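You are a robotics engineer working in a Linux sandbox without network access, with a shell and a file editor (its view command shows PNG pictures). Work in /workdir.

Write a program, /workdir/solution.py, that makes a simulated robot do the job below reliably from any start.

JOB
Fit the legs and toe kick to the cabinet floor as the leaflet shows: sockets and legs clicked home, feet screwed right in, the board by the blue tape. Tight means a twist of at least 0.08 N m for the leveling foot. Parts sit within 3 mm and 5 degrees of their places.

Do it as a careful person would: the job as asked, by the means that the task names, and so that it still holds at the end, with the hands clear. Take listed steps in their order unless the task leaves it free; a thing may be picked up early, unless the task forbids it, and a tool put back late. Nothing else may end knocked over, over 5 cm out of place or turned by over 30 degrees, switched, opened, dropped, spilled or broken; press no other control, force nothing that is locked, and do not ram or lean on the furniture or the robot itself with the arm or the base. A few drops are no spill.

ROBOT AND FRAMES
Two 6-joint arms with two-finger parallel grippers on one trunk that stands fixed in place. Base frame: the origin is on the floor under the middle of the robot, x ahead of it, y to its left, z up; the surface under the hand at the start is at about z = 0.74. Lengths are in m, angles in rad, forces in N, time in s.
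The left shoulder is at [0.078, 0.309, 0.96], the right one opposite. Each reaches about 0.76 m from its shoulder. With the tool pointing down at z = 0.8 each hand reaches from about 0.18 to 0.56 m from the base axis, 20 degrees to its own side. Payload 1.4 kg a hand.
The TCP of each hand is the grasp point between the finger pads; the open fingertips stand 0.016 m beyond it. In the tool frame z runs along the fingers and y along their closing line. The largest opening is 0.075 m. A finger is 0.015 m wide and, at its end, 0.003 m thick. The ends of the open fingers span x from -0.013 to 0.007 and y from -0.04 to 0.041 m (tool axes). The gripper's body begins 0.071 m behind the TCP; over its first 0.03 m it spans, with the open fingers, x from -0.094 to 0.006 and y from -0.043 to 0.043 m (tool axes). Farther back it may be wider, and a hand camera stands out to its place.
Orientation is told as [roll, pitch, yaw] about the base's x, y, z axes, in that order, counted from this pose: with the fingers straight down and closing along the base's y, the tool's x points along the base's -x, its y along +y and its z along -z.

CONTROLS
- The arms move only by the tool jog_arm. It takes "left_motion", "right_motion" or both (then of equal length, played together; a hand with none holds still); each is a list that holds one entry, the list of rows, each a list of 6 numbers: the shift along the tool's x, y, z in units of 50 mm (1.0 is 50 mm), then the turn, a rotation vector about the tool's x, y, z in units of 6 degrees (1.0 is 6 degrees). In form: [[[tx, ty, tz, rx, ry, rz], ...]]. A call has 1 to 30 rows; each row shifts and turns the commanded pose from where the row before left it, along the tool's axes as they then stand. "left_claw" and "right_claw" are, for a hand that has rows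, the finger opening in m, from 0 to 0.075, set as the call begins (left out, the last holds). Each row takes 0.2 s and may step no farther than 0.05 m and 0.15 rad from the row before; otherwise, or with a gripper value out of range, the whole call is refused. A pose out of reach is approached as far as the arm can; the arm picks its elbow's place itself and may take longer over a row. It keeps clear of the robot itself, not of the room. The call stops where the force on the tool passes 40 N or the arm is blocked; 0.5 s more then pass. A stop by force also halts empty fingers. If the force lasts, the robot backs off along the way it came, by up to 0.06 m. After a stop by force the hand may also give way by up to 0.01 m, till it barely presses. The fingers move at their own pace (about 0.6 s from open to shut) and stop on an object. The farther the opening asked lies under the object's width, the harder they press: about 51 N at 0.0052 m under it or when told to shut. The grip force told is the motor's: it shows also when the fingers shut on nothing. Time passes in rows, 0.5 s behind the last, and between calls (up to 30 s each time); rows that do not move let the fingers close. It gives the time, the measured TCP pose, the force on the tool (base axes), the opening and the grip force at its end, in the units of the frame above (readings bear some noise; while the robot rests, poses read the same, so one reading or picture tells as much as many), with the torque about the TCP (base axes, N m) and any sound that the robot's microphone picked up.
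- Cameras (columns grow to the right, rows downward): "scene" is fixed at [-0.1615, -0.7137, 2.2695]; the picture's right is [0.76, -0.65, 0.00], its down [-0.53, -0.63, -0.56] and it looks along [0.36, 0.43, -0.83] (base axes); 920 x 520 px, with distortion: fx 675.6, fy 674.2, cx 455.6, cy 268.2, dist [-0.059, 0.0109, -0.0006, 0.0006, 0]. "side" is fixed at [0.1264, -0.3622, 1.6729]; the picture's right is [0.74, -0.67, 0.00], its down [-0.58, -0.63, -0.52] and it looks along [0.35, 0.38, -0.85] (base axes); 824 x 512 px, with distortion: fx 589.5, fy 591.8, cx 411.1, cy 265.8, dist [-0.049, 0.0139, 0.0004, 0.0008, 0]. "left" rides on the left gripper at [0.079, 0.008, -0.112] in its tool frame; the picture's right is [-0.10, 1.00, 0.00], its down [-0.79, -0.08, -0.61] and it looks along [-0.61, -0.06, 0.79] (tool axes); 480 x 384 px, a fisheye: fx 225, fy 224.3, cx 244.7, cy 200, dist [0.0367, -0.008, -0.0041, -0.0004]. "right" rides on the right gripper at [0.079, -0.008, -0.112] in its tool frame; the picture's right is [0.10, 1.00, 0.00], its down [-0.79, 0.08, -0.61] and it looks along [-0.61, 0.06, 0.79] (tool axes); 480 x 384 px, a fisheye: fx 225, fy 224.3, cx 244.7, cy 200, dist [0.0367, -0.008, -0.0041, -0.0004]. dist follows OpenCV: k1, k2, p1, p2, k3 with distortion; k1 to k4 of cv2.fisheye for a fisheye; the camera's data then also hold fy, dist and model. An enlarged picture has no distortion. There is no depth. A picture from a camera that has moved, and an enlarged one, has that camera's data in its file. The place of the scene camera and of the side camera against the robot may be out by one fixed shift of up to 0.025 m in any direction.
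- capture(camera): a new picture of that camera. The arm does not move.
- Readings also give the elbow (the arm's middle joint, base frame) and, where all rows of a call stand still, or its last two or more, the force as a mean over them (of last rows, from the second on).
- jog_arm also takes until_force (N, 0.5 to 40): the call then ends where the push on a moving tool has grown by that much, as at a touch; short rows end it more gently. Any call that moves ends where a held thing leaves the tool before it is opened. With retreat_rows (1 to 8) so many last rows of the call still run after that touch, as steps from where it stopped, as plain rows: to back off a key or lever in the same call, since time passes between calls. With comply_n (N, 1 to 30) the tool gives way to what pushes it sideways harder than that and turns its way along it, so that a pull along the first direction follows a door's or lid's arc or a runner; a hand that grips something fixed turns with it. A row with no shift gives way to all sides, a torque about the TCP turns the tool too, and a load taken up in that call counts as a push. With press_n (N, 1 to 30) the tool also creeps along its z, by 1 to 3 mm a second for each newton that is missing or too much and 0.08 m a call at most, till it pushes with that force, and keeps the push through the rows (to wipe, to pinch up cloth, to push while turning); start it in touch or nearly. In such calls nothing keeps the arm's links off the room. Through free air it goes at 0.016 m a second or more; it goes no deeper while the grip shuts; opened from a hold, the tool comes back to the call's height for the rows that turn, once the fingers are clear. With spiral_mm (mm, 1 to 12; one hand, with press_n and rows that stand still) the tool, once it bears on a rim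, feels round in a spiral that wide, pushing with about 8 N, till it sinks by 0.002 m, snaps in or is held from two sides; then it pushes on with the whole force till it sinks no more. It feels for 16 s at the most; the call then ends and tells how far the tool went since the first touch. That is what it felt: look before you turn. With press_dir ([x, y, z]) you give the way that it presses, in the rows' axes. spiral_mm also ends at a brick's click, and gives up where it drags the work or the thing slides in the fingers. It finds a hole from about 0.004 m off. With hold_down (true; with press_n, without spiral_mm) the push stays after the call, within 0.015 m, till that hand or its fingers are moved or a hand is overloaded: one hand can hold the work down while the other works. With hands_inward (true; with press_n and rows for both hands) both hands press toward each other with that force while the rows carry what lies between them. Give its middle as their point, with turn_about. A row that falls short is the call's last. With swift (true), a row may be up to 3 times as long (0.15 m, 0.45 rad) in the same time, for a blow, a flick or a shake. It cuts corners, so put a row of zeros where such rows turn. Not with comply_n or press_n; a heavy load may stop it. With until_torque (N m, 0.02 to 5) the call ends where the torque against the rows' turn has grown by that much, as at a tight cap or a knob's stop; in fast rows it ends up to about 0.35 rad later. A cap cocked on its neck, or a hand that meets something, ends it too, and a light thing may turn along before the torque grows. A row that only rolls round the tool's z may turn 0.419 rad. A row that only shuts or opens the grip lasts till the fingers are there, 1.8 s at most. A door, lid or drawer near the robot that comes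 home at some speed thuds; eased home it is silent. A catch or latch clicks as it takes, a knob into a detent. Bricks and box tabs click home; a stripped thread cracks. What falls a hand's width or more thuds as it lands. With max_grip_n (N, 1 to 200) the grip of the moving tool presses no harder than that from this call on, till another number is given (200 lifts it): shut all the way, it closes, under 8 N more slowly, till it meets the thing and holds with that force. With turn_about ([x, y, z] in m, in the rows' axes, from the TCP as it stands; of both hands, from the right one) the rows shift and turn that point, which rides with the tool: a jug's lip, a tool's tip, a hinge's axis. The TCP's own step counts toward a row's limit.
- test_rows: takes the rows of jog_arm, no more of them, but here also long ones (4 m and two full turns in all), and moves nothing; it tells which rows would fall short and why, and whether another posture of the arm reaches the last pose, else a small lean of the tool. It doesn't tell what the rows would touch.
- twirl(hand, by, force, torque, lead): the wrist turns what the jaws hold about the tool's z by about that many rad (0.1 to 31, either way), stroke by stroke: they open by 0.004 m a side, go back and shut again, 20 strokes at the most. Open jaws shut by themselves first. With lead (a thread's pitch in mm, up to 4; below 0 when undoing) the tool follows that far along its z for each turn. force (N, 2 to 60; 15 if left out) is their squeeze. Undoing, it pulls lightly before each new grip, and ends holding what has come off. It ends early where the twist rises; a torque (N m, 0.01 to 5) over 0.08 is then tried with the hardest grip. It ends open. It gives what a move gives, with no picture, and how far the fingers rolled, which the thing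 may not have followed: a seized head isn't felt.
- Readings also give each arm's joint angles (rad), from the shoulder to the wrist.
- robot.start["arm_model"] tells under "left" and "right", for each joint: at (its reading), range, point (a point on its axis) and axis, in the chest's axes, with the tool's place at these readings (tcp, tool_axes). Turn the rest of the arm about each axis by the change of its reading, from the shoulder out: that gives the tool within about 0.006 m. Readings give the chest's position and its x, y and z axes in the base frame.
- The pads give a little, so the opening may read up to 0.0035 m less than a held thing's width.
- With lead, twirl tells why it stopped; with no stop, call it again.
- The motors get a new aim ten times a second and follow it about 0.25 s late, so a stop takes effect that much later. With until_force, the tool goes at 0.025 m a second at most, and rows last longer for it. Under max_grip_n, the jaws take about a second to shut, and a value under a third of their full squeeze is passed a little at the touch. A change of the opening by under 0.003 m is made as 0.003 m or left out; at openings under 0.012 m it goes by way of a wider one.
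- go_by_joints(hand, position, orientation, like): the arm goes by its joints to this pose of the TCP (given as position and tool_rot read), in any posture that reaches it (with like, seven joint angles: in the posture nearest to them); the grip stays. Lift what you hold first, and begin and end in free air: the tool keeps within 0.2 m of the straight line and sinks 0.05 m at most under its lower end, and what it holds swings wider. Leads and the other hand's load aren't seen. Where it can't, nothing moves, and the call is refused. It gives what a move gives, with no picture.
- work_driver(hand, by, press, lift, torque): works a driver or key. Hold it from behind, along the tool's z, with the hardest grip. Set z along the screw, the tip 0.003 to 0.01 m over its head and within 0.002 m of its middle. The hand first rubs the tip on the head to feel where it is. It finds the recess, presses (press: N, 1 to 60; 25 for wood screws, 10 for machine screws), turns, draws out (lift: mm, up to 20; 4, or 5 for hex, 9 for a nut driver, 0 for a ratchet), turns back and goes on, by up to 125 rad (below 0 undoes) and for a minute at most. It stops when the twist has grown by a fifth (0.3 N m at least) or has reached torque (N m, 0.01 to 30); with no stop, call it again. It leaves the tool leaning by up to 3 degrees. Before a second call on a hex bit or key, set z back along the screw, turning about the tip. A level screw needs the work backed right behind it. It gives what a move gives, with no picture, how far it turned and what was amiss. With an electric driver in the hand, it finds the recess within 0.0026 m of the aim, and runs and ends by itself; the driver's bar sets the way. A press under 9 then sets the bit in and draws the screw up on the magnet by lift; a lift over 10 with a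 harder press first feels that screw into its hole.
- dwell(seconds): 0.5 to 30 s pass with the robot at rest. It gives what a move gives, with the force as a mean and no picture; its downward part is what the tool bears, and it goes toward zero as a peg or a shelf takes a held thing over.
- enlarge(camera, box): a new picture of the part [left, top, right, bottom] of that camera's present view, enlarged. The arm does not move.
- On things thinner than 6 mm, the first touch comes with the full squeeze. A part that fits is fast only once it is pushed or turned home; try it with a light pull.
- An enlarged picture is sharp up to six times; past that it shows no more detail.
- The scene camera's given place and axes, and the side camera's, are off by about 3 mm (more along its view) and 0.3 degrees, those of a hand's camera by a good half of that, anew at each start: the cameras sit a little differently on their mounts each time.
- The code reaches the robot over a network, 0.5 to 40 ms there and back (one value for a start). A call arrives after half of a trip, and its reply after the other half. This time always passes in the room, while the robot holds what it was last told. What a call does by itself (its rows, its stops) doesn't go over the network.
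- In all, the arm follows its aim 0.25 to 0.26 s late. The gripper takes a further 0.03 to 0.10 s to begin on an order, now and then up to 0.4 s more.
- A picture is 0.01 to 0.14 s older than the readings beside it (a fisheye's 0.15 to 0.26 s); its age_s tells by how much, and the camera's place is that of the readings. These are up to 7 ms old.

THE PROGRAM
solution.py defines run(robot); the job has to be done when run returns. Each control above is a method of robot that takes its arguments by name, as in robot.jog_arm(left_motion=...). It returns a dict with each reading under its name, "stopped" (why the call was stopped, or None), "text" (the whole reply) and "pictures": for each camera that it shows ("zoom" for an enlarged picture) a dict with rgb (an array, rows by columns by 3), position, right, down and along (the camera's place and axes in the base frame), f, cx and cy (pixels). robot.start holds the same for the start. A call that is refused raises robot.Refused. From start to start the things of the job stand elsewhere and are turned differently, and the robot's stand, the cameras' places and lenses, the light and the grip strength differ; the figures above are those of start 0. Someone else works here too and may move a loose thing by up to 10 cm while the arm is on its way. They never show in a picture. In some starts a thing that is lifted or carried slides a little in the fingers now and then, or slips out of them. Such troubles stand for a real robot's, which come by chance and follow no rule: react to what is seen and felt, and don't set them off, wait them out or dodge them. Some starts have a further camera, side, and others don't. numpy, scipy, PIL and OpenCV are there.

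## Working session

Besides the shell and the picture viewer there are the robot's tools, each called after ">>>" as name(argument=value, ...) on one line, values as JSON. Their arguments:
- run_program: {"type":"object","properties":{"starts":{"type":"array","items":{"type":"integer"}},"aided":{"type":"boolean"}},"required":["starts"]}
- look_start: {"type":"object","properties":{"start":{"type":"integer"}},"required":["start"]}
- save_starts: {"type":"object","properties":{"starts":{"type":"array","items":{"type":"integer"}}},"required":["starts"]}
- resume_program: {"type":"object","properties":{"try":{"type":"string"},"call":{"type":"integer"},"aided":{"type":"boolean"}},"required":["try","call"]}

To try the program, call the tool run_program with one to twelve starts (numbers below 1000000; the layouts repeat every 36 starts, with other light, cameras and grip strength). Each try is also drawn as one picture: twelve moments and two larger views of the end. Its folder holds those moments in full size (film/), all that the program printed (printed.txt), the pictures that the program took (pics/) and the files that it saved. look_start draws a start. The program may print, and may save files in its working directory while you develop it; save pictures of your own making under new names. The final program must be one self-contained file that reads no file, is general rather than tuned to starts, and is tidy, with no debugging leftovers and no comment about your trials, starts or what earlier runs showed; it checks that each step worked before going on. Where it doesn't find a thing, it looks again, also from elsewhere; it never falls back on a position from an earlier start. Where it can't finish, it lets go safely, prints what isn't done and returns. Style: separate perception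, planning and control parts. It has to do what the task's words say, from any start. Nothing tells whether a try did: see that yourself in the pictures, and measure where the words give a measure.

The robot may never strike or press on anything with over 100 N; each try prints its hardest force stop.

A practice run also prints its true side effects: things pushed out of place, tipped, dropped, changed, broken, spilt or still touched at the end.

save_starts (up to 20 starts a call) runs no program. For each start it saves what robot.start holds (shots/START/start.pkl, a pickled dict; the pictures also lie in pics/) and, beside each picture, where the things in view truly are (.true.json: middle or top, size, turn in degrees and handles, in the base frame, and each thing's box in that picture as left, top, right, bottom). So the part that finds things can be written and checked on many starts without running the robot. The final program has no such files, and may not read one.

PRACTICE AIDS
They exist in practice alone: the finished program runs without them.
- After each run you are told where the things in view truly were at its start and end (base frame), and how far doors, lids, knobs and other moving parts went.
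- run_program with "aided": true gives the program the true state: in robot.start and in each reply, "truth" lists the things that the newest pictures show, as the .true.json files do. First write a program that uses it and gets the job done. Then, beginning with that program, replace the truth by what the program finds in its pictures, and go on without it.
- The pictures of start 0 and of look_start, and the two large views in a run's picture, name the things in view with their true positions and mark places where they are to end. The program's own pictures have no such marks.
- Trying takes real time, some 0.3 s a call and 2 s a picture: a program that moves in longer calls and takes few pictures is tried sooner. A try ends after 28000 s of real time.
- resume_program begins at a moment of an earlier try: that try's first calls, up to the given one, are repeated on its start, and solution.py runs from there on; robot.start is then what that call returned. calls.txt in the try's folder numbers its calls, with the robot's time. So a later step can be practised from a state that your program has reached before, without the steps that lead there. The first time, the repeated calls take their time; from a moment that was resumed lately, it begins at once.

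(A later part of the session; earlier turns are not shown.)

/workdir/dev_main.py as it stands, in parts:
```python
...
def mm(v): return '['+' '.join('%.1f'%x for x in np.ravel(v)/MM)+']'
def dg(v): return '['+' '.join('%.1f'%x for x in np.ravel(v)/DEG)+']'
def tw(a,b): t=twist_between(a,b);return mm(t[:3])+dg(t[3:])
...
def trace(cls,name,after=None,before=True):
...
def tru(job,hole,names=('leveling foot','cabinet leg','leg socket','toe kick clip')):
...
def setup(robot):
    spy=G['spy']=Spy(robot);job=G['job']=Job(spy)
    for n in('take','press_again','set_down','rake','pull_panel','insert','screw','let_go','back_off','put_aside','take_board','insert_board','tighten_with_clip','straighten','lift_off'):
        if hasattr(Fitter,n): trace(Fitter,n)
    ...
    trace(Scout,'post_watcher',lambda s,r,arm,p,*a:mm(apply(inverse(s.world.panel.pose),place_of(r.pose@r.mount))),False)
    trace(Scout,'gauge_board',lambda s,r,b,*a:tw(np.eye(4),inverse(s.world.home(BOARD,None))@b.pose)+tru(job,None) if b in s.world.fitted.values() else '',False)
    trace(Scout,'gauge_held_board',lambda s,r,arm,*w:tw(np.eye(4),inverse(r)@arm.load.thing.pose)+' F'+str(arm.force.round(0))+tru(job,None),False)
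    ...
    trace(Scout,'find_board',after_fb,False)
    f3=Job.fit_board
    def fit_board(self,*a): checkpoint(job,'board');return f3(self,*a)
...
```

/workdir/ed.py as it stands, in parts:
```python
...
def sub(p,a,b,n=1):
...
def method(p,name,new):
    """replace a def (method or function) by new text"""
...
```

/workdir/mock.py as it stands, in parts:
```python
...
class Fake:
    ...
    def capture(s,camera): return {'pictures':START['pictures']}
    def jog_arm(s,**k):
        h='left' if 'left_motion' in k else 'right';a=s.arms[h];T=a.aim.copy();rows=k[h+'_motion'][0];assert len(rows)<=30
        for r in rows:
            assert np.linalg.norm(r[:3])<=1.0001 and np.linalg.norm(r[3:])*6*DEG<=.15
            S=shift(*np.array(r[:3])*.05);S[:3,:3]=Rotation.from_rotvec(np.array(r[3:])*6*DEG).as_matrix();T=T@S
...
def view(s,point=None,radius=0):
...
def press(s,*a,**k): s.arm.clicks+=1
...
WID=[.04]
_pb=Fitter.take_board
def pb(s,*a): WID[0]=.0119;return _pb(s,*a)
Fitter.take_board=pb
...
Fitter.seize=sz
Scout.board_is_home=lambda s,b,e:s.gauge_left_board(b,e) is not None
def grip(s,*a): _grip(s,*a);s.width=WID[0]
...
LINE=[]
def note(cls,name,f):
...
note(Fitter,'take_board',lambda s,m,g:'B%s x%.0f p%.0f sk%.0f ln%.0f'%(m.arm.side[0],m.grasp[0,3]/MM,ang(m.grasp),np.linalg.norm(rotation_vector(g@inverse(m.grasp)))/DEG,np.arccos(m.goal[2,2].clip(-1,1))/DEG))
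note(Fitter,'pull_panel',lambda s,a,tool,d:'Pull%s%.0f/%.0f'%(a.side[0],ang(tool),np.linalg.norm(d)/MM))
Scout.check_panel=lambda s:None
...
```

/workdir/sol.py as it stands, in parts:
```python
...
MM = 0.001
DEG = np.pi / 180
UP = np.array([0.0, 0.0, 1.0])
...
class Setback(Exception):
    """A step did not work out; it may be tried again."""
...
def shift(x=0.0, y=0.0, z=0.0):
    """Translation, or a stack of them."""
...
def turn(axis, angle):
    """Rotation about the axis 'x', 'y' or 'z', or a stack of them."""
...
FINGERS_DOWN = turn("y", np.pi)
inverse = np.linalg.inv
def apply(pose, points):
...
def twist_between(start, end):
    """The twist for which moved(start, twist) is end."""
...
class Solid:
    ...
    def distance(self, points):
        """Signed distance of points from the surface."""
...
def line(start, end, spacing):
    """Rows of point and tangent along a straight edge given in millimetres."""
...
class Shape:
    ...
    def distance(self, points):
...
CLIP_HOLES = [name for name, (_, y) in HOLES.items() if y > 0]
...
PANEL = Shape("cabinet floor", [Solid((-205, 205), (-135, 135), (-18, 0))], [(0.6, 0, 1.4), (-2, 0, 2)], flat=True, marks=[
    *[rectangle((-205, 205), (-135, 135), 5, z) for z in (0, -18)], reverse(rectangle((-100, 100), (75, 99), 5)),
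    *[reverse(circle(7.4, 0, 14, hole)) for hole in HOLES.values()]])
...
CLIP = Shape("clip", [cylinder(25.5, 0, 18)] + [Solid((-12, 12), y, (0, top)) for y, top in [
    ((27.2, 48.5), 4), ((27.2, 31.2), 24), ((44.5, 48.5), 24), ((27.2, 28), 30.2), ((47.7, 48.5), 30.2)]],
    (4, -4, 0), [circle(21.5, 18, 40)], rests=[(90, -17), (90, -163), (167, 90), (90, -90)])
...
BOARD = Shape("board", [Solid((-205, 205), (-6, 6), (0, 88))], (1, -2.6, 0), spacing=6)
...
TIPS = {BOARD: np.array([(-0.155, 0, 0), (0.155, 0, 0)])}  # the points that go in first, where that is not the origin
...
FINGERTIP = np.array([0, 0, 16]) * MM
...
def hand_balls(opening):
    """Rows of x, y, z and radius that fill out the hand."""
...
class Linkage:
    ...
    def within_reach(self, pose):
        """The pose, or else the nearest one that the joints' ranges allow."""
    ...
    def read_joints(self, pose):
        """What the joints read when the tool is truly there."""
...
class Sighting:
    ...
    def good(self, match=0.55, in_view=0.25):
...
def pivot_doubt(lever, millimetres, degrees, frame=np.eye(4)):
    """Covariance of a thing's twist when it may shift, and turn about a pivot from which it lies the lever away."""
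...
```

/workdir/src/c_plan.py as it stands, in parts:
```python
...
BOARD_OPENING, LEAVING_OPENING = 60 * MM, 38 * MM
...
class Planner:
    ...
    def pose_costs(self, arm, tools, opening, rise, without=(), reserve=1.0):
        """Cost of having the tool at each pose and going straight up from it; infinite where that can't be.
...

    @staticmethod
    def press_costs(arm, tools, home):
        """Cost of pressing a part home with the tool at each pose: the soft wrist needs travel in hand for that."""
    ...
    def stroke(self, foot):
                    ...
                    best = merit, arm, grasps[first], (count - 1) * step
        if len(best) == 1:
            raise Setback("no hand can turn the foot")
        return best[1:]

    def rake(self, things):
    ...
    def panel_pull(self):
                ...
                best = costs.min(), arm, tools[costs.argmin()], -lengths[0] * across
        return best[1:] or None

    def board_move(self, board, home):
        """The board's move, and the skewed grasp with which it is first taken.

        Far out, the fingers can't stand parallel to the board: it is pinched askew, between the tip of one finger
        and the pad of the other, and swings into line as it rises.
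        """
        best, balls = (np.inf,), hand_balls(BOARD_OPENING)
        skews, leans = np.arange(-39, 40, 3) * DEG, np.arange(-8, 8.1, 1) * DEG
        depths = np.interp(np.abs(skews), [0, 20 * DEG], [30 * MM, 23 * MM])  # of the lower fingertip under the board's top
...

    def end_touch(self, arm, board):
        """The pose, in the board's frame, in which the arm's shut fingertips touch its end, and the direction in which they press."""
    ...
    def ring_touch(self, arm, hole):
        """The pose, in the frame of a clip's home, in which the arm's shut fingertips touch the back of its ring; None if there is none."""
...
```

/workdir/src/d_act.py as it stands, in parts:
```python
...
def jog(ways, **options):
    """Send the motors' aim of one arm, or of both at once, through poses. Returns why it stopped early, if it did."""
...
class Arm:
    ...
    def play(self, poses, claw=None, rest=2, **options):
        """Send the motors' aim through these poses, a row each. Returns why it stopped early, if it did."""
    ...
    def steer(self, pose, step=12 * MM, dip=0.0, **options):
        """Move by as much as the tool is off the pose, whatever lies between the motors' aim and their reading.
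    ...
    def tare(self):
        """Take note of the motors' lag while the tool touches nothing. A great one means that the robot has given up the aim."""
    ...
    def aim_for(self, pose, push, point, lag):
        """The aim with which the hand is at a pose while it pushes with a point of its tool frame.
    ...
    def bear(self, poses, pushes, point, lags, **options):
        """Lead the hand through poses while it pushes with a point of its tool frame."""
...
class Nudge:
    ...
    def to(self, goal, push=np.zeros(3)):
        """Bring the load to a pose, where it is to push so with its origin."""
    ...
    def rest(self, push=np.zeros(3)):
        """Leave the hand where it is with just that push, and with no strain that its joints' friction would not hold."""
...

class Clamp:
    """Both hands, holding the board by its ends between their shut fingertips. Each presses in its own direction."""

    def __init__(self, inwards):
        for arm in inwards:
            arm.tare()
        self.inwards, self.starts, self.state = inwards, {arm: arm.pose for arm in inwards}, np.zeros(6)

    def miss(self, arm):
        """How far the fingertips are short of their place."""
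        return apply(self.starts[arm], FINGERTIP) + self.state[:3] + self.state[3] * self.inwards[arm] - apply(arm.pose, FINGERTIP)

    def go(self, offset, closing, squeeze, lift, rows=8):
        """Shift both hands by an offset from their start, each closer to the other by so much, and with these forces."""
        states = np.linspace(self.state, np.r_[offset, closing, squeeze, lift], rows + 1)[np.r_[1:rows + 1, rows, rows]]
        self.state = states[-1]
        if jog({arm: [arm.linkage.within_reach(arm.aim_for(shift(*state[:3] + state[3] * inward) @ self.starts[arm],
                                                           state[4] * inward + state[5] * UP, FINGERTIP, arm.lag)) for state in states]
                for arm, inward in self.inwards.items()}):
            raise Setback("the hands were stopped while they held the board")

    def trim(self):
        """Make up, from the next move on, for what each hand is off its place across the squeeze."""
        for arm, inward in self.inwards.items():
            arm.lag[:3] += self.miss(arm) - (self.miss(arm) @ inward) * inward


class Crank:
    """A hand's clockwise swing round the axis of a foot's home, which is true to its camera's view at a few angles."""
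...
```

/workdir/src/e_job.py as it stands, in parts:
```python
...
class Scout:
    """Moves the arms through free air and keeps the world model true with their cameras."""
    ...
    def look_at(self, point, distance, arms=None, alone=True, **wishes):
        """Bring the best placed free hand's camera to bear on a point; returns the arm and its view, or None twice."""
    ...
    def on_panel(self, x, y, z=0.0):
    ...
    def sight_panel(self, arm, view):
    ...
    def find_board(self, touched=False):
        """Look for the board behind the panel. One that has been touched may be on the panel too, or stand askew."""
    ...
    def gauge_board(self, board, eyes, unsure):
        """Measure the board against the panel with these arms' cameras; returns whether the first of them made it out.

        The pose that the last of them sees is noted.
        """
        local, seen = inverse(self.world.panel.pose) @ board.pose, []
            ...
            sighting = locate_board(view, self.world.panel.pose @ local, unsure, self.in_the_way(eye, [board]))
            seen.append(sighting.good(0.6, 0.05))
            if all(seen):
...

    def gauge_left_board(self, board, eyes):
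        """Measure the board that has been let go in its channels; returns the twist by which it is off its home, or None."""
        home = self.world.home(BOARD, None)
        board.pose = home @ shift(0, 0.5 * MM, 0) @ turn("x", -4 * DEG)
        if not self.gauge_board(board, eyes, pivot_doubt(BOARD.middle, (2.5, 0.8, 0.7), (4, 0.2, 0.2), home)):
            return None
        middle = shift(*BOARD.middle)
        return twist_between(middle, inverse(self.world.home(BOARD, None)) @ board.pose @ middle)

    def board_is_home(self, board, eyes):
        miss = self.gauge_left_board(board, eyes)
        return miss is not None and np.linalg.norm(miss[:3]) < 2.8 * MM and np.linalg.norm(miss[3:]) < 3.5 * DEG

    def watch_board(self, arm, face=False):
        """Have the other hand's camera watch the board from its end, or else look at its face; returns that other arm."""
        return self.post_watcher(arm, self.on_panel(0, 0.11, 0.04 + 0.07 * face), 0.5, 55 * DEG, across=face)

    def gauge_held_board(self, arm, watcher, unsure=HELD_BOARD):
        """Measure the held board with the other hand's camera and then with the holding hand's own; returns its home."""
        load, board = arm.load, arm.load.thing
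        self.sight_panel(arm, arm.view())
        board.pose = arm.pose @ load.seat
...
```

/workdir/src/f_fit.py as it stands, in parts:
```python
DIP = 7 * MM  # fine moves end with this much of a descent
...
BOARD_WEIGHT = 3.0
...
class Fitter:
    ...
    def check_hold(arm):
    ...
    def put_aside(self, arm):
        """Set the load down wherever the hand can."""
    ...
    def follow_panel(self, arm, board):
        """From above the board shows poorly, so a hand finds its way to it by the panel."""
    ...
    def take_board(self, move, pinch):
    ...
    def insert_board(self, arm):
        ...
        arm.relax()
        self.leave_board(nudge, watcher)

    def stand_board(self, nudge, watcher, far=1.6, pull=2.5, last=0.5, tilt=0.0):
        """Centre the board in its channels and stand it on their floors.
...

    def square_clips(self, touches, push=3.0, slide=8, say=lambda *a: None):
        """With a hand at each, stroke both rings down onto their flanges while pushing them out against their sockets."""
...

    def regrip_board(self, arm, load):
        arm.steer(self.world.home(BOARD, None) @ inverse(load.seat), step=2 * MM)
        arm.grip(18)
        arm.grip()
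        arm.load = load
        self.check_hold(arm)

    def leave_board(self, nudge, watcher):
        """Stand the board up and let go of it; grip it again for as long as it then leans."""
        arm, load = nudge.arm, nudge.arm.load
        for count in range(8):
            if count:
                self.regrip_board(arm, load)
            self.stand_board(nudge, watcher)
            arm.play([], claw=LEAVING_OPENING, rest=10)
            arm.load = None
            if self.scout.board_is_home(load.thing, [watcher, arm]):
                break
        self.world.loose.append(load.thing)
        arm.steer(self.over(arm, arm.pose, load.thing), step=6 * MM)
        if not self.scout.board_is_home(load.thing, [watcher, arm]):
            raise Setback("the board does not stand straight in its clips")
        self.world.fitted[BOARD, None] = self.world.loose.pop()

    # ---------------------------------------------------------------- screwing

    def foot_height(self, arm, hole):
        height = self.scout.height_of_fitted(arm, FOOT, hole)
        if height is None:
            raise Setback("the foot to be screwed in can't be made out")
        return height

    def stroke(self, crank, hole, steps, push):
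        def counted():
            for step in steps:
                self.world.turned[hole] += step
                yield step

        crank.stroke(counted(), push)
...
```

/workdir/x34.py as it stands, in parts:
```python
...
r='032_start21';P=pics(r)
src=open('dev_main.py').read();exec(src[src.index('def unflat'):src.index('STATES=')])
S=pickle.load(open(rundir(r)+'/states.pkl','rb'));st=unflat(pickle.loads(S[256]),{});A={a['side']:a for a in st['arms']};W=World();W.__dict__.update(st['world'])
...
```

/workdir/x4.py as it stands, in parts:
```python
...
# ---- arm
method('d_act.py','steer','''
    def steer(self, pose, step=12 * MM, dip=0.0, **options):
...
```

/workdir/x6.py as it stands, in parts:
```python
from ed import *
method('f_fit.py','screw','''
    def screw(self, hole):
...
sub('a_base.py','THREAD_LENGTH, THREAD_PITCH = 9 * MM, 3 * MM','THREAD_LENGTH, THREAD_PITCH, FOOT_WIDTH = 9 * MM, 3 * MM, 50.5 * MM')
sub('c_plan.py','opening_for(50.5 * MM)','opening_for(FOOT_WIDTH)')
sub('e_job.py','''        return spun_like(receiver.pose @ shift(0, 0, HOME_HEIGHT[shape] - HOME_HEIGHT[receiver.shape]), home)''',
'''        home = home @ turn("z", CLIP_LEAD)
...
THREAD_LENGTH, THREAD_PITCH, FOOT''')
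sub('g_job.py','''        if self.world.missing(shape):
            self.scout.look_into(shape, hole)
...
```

```bash
cd /workdir; cat > e2.py <<'EOF'
from ed import *
method('c_plan.py','end_touch','''    def board_shift(self, board):
        """The shift that brings a board from its stand to the free strip of table along the panel."""
        panel = self.world.panel.pose
        gap = PANEL.distance(apply(inverse(panel) @ board.pose, BOARD.corners)).min()
        return max(gap - 12 * MM, 26 * MM) * board.pose[:3, 1] * -np.sign(board.pose[:3, 1] @ panel[:3, 1])

    def end_touch(self, arm, board):
        """The pose, in the board's frame, in which the arm's shut fingertips touch its end, and the direction in which they press."""
        side, near = np.sign([board.pose[1, 0] * arm.linkage.base[1], apply(inverse(board.pose), arm.linkage.base)[1]])
        lean, toe, spin = np.array(list(itertools.product(range(0, 61, 5), range(26, 45, 4), (-90, 90)))).T * DEG
        tools = (shift(side * 208 * MM, 0, 68 * MM) @ turn("x", -near * lean) @ turn("y", side * toe) @ turn("z", spin)
                 @ FINGERS_DOWN @ shift(*-FINGERTIP))
        costs = (toe / (25 * DEG)) ** 2 + sum(self.pose_costs(arm, pose @ shift(side * 6 * MM, 0, 0) @ tools, 0.0, 35 * MM)
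                                              for pose in (board.pose, shift(*self.board_shift(board)) @ board.pose))
        if np.isinf(costs.min()):
            raise Setback(f"the {arm.side} hand can't reach its end of the board")
        return tools[costs.argmin()], np.array([-side, 0, 0])
''')
sub('c_plan.py','''    def board_move(self, board, home):
        """The board's move, and the skewed grasp with which it is first taken.

        Far out, the fingers can't stand parallel to the board: it is pinched askew, between the tip of one finger
        and the pad of the other, and swings into line as it rises.
        """
        best, balls = (np.inf,), hand_balls(BOARD_OPENING)
''','''    def board_move(self, board):
        """The board's move, and the skewed grasp with which it is first taken; None if it is out of reach.

        Far out, the fingers can't stand parallel to the board: it is pinched askew, between the tip of one finger
        and the pad of the other, and swings into line.
        """
        best, balls, home = (np.inf,), hand_balls(BOARD_OPENING), self.world.home(BOARD, None)
''')
sub('c_plan.py','''        if len(best) == 1:
            raise Setback("no way was found to bring the board to its place")
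        return best[1:]
''','''        return best[1:] or None
''')
sub('c_plan.py','''    @staticmethod
    def above(''','''    def ring_touches(self):
        """Rounds in which both clips' rings are touched: in one by a hand each if that can be, else one after the other."""
        touches = {(arm, hole): touch for arm in self.arms for hole in CLIP_HOLES if (touch := self.ring_touch(arm, hole)) is not None}
        pairs = list(zip(self.arms, CLIP_HOLES))
        if all(pair in touches for pair in pairs):
            return [{pair: touches[pair] for pair in pairs}]
        return [{pair: touches[pair]} for hole in CLIP_HOLES for pair in [pair for pair in touches if pair[1] == hole][:1]]

    @staticmethod
    def above(''')
method('d_act.py','trim','')
method('d_act.py','miss','') if 0 else None
s=open('src/d_act.py').read()
a=s.index('class Clamp:');b=s.index('class Crank:')
s=s[:a]+'''class Clamp:
    """Both hands, holding the board by its ends between their shut fingertips. Each presses in its own direction."""

    def __init__(self, inwards):
        for arm in inwards:
            arm.tare()
        self.inwards, self.starts, self.state = inwards, {arm: arm.pose for arm in inwards}, np.zeros(6)

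    @property
    def closure(self):
        """By how much the fingertips have come nearer to each other."""
        return sum((apply(arm.pose, FINGERTIP) - apply(self.starts[arm], FINGERTIP)) @ inward for arm, inward in self.inwards.items())

    def go(self, offset, closing, squeeze, lift=0.0):
        """Shift both hands by an offset from their start, each closer to the other by so much, and with these forces."""
        state = np.r_[offset, closing, squeeze, lift]
        count = int(np.clip(np.abs((state - self.state) / [5 * MM, 5 * MM, 2 * MM, 3 * MM, 2, 1]).max(), 4, 28))
        states, self.state = [*np.linspace(self.state, state, count + 1)[1:], state, state], state

        def aim(arm, inward, state):
            pose = shift(*state[:3] + state[3] * inward) @ self.starts[arm]
            return arm.linkage.within_reach(arm.aim_for(pose, state[4] * inward + state[5] * UP, FINGERTIP, arm.lag))

        if jog({arm: [aim(arm, inward, state) for state in states] for arm, inward in self.inwards.items()}):
            raise Setback("the hands were stopped while they held the board")


'''+s[b:]
open('src/d_act.py','w').write(s)
method('f_fit.py','unstand','''    def draw_board(self, board, squeeze):
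        """Lift the board out of its stand between the fingertips of both hands, and stand it on the table nearer to the panel."""
        touches = {arm: self.planner.end_touch(arm, board) for arm in self.scout.arms}
        for arm, (touch, way) in touches.items():
            self.scout.go(arm, arm.linkage.read_joints(shift(0, 0, 25 * MM) @ board.pose @ shift(*-14 * MM * way) @ touch), 0.0, alone=False)
            for back in (11 * MM, 6 * MM, 6 * MM):
                self.follow_panel(arm, board)
                arm.steer(board.pose @ shift(*-back * way) @ touch, 5 * MM, DIP, until_force=8)
        clamp, gap = Clamp({arm: board.pose[:3, :3] @ way for arm, (_, way) in touches.items()}), 6 * MM
        here, rise, draw = np.zeros(3), 32 * MM * UP, self.planner.board_shift(board)
        try:
            clamp.go(here, gap, 3)
            for offset, lift in ((here, 0), (rise, BOARD_WEIGHT / 2), (rise + draw, BOARD_WEIGHT / 2), (draw - 2 * MM * UP, -0.5)):
                clamp.go(offset, gap, squeeze, lift)
                if clamp.closure > 2 * gap + 35 * MM:
                    raise Setback("the fingertips slid off the board's ends")
            board.pose = shift(*draw) @ board.pose
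        finally:
            clamp.go(clamp.state[:3], gap, 0)
            clamp.go(clamp.state[:3], -12 * MM, 0)
            for arm in touches:
                arm.steer(self.planner.above(arm, arm.pose, 40 * MM), step=8 * MM)
''')
method('f_fit.py','stand_board','''    def stand_board(self, nudge, watcher, along):
        """Stand the board on the floors of its channels, so far along from their middle.

        A clip has play on its socket, and tips over under the board unless its ring has been drawn out against the socket.
        """
        arm = nudge.arm
        arm.steer(shift(0, 0, 3 * MM) @ arm.pose, step=2 * MM)
        home = self.scout.gauge_held_board(arm, watcher)
        _, aside, height = apply(inverse(home) @ arm.load.thing.pose, TIPS[BOARD]).T
        if np.abs(aside).max() > 6 * MM or height.max() > 10 * MM:
            raise Setback("the board is not in its channels")
        outward, home = home[:3, 1], home @ shift(along, 0, 0) @ turn("x", -1 * DEG)
        nudge.to(home @ shift(0, 0, 2.5 * MM))
        for height, down in ((2.5, 0), (1, 0), (-1, 6)):
            nudge.to(home @ shift(0, 1.6 * MM, height * MM), 2.5 * outward - down * UP)
        nudge.rest(-BOARD_WEIGHT * UP)
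''')
method('f_fit.py','square_clips','''    def square_clips(self, touches, push):
        """Stroke the clips' rings down onto their flanges while pushing them out against their sockets."""
        places = {}
        for (arm, hole), touch in touches.items():
            over = self.world.home(CLIP, hole) @ shift(0, -15 * MM, 12 * MM) @ touch
            self.scout.go(arm, arm.linkage.read_joints(over), 0.0, alone=len(touches) == 1)
            for back in (8 * MM, 5 * MM):
                self.scout.sight_panel(arm, arm.view())
                arm.steer(self.world.home(CLIP, hole) @ shift(0, -back, 0) @ touch, 5 * MM, DIP)
            arm.tare()
            places[arm] = self.world.home(CLIP, hole) @ touch
        outward = self.world.panel.pose[:3, 1]
        for depths, down in (([0, 0], 0), (np.linspace(0, 5.6, 6), 0.5), (np.linspace(5.6, 8, 3), 0.5)):
            for arm, place in places.items():
                poses = shift(0, 0, -np.array(depths) * MM) @ place
                arm.bear(poses, [push * (outward - down * UP)] * len(poses), FINGERTIP, [arm.lag] * len(poses))
        for arm in places:
            poses = [shift(*-back * MM * outward - 1 * MM * UP) @ arm.pose for back in (3, 6, 10, 15)]
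            arm.bear(poses, np.zeros((len(poses), 3)), FINGERTIP, [arm.lag] * len(poses))
        for arm in places:
            arm.steer(self.planner.above(arm, shift(*-8 * MM * outward) @ arm.pose, 20 * MM), step=6 * MM)
''')
method('f_fit.py','regrip_board','''    def regrip_board(self, arm, load):
        arm.steer(self.world.home(BOARD, None) @ inverse(load.seat), step=2 * MM)
        arm.grip(18)
        arm.grip()
        self.world.loose.remove(load.thing)
        arm.load = load
        self.check_hold(arm)
''')
method('f_fit.py','leave_board','''    def leave_board(self, nudge, watcher):
        """Stand the board in the middle of its channels and let go of it; grip it again for as long as it is off the middle."""
        arm, load, along = nudge.arm, nudge.arm.load, 0.0
        for count in range(5):
            if count:
                self.regrip_board(arm, load)
            self.stand_board(nudge, watcher, along)
            arm.play([], claw=LEAVING_OPENING, rest=10)
            arm.load = None
            self.world.loose.append(load.thing)
            miss = self.scout.gauge_left_board(load.thing, [watcher, arm])
            if miss is None or abs(miss[0]) < (1.0 + 0.2 * count) * MM:
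                break
            along = np.clip(along - 0.6 * miss[0], -3 * MM, 3 * MM)
        arm.steer(self.over(arm, arm.pose, load.thing), step=6 * MM)
        self.right_board(load.thing, self.scout.gauge_left_board(load.thing, [watcher, arm]))

    def right_board(self, board, miss):
        """Square the clips under the board for as long as it leans in them."""
        for push in (3.0, 2.5, 4.0, None):
            if miss is None or abs(miss[0]) > 2.5 * MM or abs(miss[2]) > 6 * MM:
                break
            if np.linalg.norm(miss[:3]) < 2.6 * MM and np.linalg.norm(miss[3:]) < 3.5 * DEG:
                self.world.loose.remove(board)
                self.world.fitted[BOARD, None] = board
                return
            for touches in self.planner.ring_touches() if push else ():
                self.square_clips(touches, push)
                miss = self.scout.inspect_board(board)
        raise Setback("the board does not stand straight in its clips")
''')
method('e_job.py','gauge_left_board','''    def gauge_left_board(self, board, eyes):
        """Measure the board that has been let go in its channels; returns the twist by which it is off its home, or None."""
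        middle, best = shift(*BOARD.middle), (0.0, None)
        for lean in (2, 9):
            home = self.world.home(BOARD, None)
            board.pose = home @ shift(0, 0.5 * MM, 0) @ turn("x", -lean * DEG)
            match = self.gauge_board(board, eyes, pivot_doubt(BOARD.middle, (2.5, 0.8, 0.7), (3, 0.2, 0.2), home))
            if match > best[0]:
                best = match, inverse(self.world.home(BOARD, None)) @ board.pose
            if match > 0.88:
                break
        if not best[0]:
            return None
        board.pose = self.world.home(BOARD, None) @ best[1]
        return twist_between(middle, best[1] @ middle)

    def inspect_board(self, board):
        """Bring both cameras to bear on the board in its channels, and measure it."""
        arm = self.look_at(self.on_panel(0, 0.09, 0.04), 0.3, slant=30 * DEG)[0]
        return arm and self.gauge_left_board(board, [self.watch_board(arm), arm])
''')
method('e_job.py','board_is_home','')
sub('e_job.py','''returns whether the first of them made it out.

        The pose that the last of them sees is noted.
''','''returns how well the first of them made it out, or 0.

        The pose that the last of them sees is noted.
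''')
sub('e_job.py','seen.append(sighting.good(0.6, 0.05))','seen.append(sighting.match * sighting.good(0.6, 0.05))')
method('g_job.py','fit_board','''    def take_board(self, attempt):
        """Take the board; one that no hand can take from its stand is first drawn nearer."""
        for drawn in (False, True):
            board = self.scout.find_board(touched=drawn or attempt > 0)
            plan = self.planner.board_move(board)
            if plan and self.fitter.take_board(*plan):
                return
            if not drawn:
                self.fitter.draw_board(board, 16 + 1.5 * attempt)
        raise Setback("the board could not be taken")

    def fit_board(self, attempt):
        """Take the board and put it in; one that is in hand from an earlier try is taken anew only now and then."""
        if attempt % 4 == 3 and self.holder:
            self.fitter.put_aside(self.holder)
        if not self.holder:
            self.take_board(attempt)
        self.fitter.insert_board(self.holder)
''')
sub('dev_main.py',"'take_board','insert_board',","'take_board','insert_board','draw_board','square_clips','regrip_board',")
sub('dev_main.py',"    trace(Scout,'gauge_board',lambda s,r,b,*a:tw(np.eye(4),inverse(s.world.home(BOARD,None))@b.pose)+tru(job,None) if b in s.world.fitted.values() else '',False)",
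"""    trace(Scout,'gauge_left_board',lambda s,r,*a:('None' if r is None else mm(r[:3])+dg(r[3:]))+tru(job,None),False)
    trace(Clamp,'go',lambda s,r,*a:'%s closure %.1f'%(mm(s.state[:4]),s.closure/MM),False)""")
s=open('mock.py').read()
s=s.replace("Scout.board_is_home=lambda s,b,e:s.gauge_left_board(b,e) is not None","""_glb=Scout.gauge_left_board;NG=[0]
def glb(s,b,e):
    _glb(s,b,e);return np.array([0,0,0,.2*(sys._getframe(1).f_code.co_name!='inspect_board'),0,0])
Scout.gauge_left_board=glb""")
s=s.replace("note(Fitter,'pull_panel'","note(Fitter,'square_clips',lambda s,t,p:'Bsq'+''.join(a.side[0] for a,_ in t))\nnote(Fitter,'draw_board',lambda s,*a:'Bdraw')\nnote(Fitter,'pull_panel'")
s=s.replace("def pb(s,*a): WID[0]=.0119;return _pb(s,*a)","def pb(s,m,g): WID[0]=.0119+.01*(m.thing.middle[0]>.61 and 'Bdraw' not in LINE);return _pb(s,m,g)")
s=s.replace("""    def jog_arm(s,**k):
        h='left' if 'left_motion' in k else 'right';""","""    def jog_arm(s,**k):
        return {x:y for h in ('left','right') if h+'_motion' in k for x,y in s.one(h,k).items()}
    def one(s,h,k):
        """)
open('mock.py','w').write(s)
EOF
python e2.py; ./mk.sh; (python mock.py "[10,7,17,8,23,0]" & python mock.py "[15,20,35,2,26,34]"; wait) 2>&1 | cut -c1-250
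```

```text
15 fit 15 n595 t1321 Pulll20/38 Bl x-2 p20 sk27 ln2 Bdraw <<Setback: the fingertips slid off the board's ends.>> Bl x-2 p20 sk27 ln2 Bsqlr 52s
10 fit 15 n594 t1326 Pullr30/38 Br x37 p40 sk30 ln1 Bdraw <<Setback: the fingertips slid off the board's ends.>> Br x37 p40 sk30 ln1 Bsqlr 65s
20 fit 15 n603 t1326 Bl x0 p10 sk15 ln1 Bdraw <<Setback: the fingertips slid off the board's ends.>> Bl x0 p10 sk15 ln1 Bsqlr 63s
7 fit 15 n595 t1314 RAKE-clipl54/30 RAKE-clipl40/30 RAKE-clipl40/30 Bl x-1 p10 sk6 ln0 Bsql Bsql 104s
35 fit 15 n603 t1341 RAKE-legl40/50 Bl x-1 p20 sk18 ln0 Bdraw <<Setback: the fingertips slid off the board's ends.>> Bl x-31 p20 sk15 ln0 Bsqlr 65s
17 fit 15 n551 t1223 Bl x1 p0 sk0 ln0 Bsql Bsql 36s
2 fit 15 n554 t1221 Bl x0 p10 sk9 ln0 Bsqlr 49s
8 fit 15 n595 t1314 Bl x-1 p20 sk15 ln1 Bdraw <<Setback: the fingertips slid off the board's ends.>> Bl x0 p10 sk15 ln1 Bsqlr 46s
26 fit 15 n553 t1210 Bl x-2 p20 sk3 ln0 Bsqlr 68s
23 fit 15 n631 t1405 Pulll20/31 RAKE-legl54/70 Bl x-2 p20 sk33 ln1 Bdraw <<Setback: the fingertips slid off the board's ends.>> Bl x-2 p20 sk33 ln1 Bsqlr 88s
34 fit 15 n563 t1224 Bl x1 p0 sk6 ln0 Bsqlr 70s
0 fit 15 n597 t1319 Pulll20/19 RAKE-legl40/70 Bl x-2 p20 sk27 ln1 Bdraw <<Setback: the fingertips slid off the board's ends.>> Bl x-2 p20 sk27 ln1 Bsqlr 60s
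```

```bash
cd /workdir; ls; wc src/*.py; cat mk.sh dv.sh; cat dev_1.py dev_b.py
```

```text
__pycache__
cal.pkl
cal2.pkl
dev_1.py
dev_2.py
dev_b.py
dev_c.py
dev_f.py
dev_head.py
dev_lean.py
dev_main.py
dev_r.py
dev_s.py
dev_survey.py
dev_t.py
dev_x.py
dev_y.py
devcam.py
devexp.py
devkin.py
devlib.py
dv.sh
e1.py
e2.py
ed.py
lg.sh
lib_truth.py
log.txt
m0.txt
m1.txt
mk.sh
mock.py
mont.py
pics
runs
shots
show_truth.py
sol.py
solution.py
src
src_bak1
src_bak10
src_bak11
src_bak2
src_bak3
src_bak4
src_bak5
src_bak6
src_bak7
src_bak8
src_bak9
start0
t1.py
t2.py
t3.py
t4.py
t5.py
t6.py
t7.py
t8.py
t9.py
u1.py
u2.py
u3.py
u4.py
u5.py
u6.py
u7.py
u8.py
u9.py
v
w0.py
w1.py
w2.py
w3.py
w4.py
w5.py
w6.py
x1.py
x10.py
x11.py
x12.py
x13.py
x14.py
x15.py
x16.py
x17.py
x18.py
x19.py
x2.py
x20.py
x21.py
x22.py
x23.py
x24.py
x25.py
x26.py
x27.py
x28.py
x29.py
x3.py
x30.py
x31.py
x32.py
x33.py
x34.py
x35.py
x4.py
x40.py
x41.py
x42.py
x43.py
x44.py
x45.py
x46.py
x47.py
x5.py
x6.py
x7.py
x8.py
x9.py
y1.py
y2.py
z1.py
z2.py
z3.py
z4.py
z5.py
   472   3255  23549 src/a_base.py
   440   3118  25613 src/b_see.py
   477   3809  29342 src/c_plan.py
   298   1852  16119 src/d_act.py
   403   2678  23860 src/e_job.py
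   513   3167  27085 src/f_fit.py
   167    664   6976 src/g_job.py
  2770  18543 152544 total
#!/bin/bash
cd /workdir; cat src/[a-g]_*.py > sol.py
#!/bin/bash
cd /workdir; ./mk.sh; cat sol.py dev_head.py dev_main.py $1 > solution.py; python -c "import solution"
@guarded
def run(robot):
    job=setup(robot)
    try:
        if job.persist(job.prepare):
            for t in job.world.loose: log(brief(t),t.ends_known)
            log('panel',mm(place_of(job.world.panel.pose)),'%.1f'%(yaw_of(job.world.panel.pose)/DEG))
            G['verbose']=1;checkpoint(job,'room')
            if job.persist(job.make_room): job.work()
        if not job.persist(job.withdraw): job.give_up()
        job.report()
    finally: finish(job)
@guarded
def run(robot):
    job=setup(robot);G['cap']=1100
    try:
        if job.persist(job.prepare):
            for t in job.world.loose: log(brief(t),t.ends_known)
            log('panel',mm(place_of(job.world.panel.pose)),'%.1f'%(yaw_of(job.world.panel.pose)/DEG),[mm(a.linkage.errors[8:11]) for a in job.arms],len([t for t in job.world.fixtures if t.shape is LEAFLET]))
            G['verbose']=1;checkpoint(job,'room');job.TRIES=4
            globals()['CLIP_LEAD']=0.0
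            if job.persist(job.make_room) and all(job.persist(job.fit,sh,h) for sh in(SOCKET,CLIP) for h in CLIP_HOLES):
                W=job.world
                for sh in (LEG,FOOT):
                    for h in HOLES: W.fitted[sh,h]=Thing(sh,W.home(sh,h))
                job.persist(job.fit_board)
        if not job.persist(job.withdraw): job.give_up()
    finally: finish(job)
```

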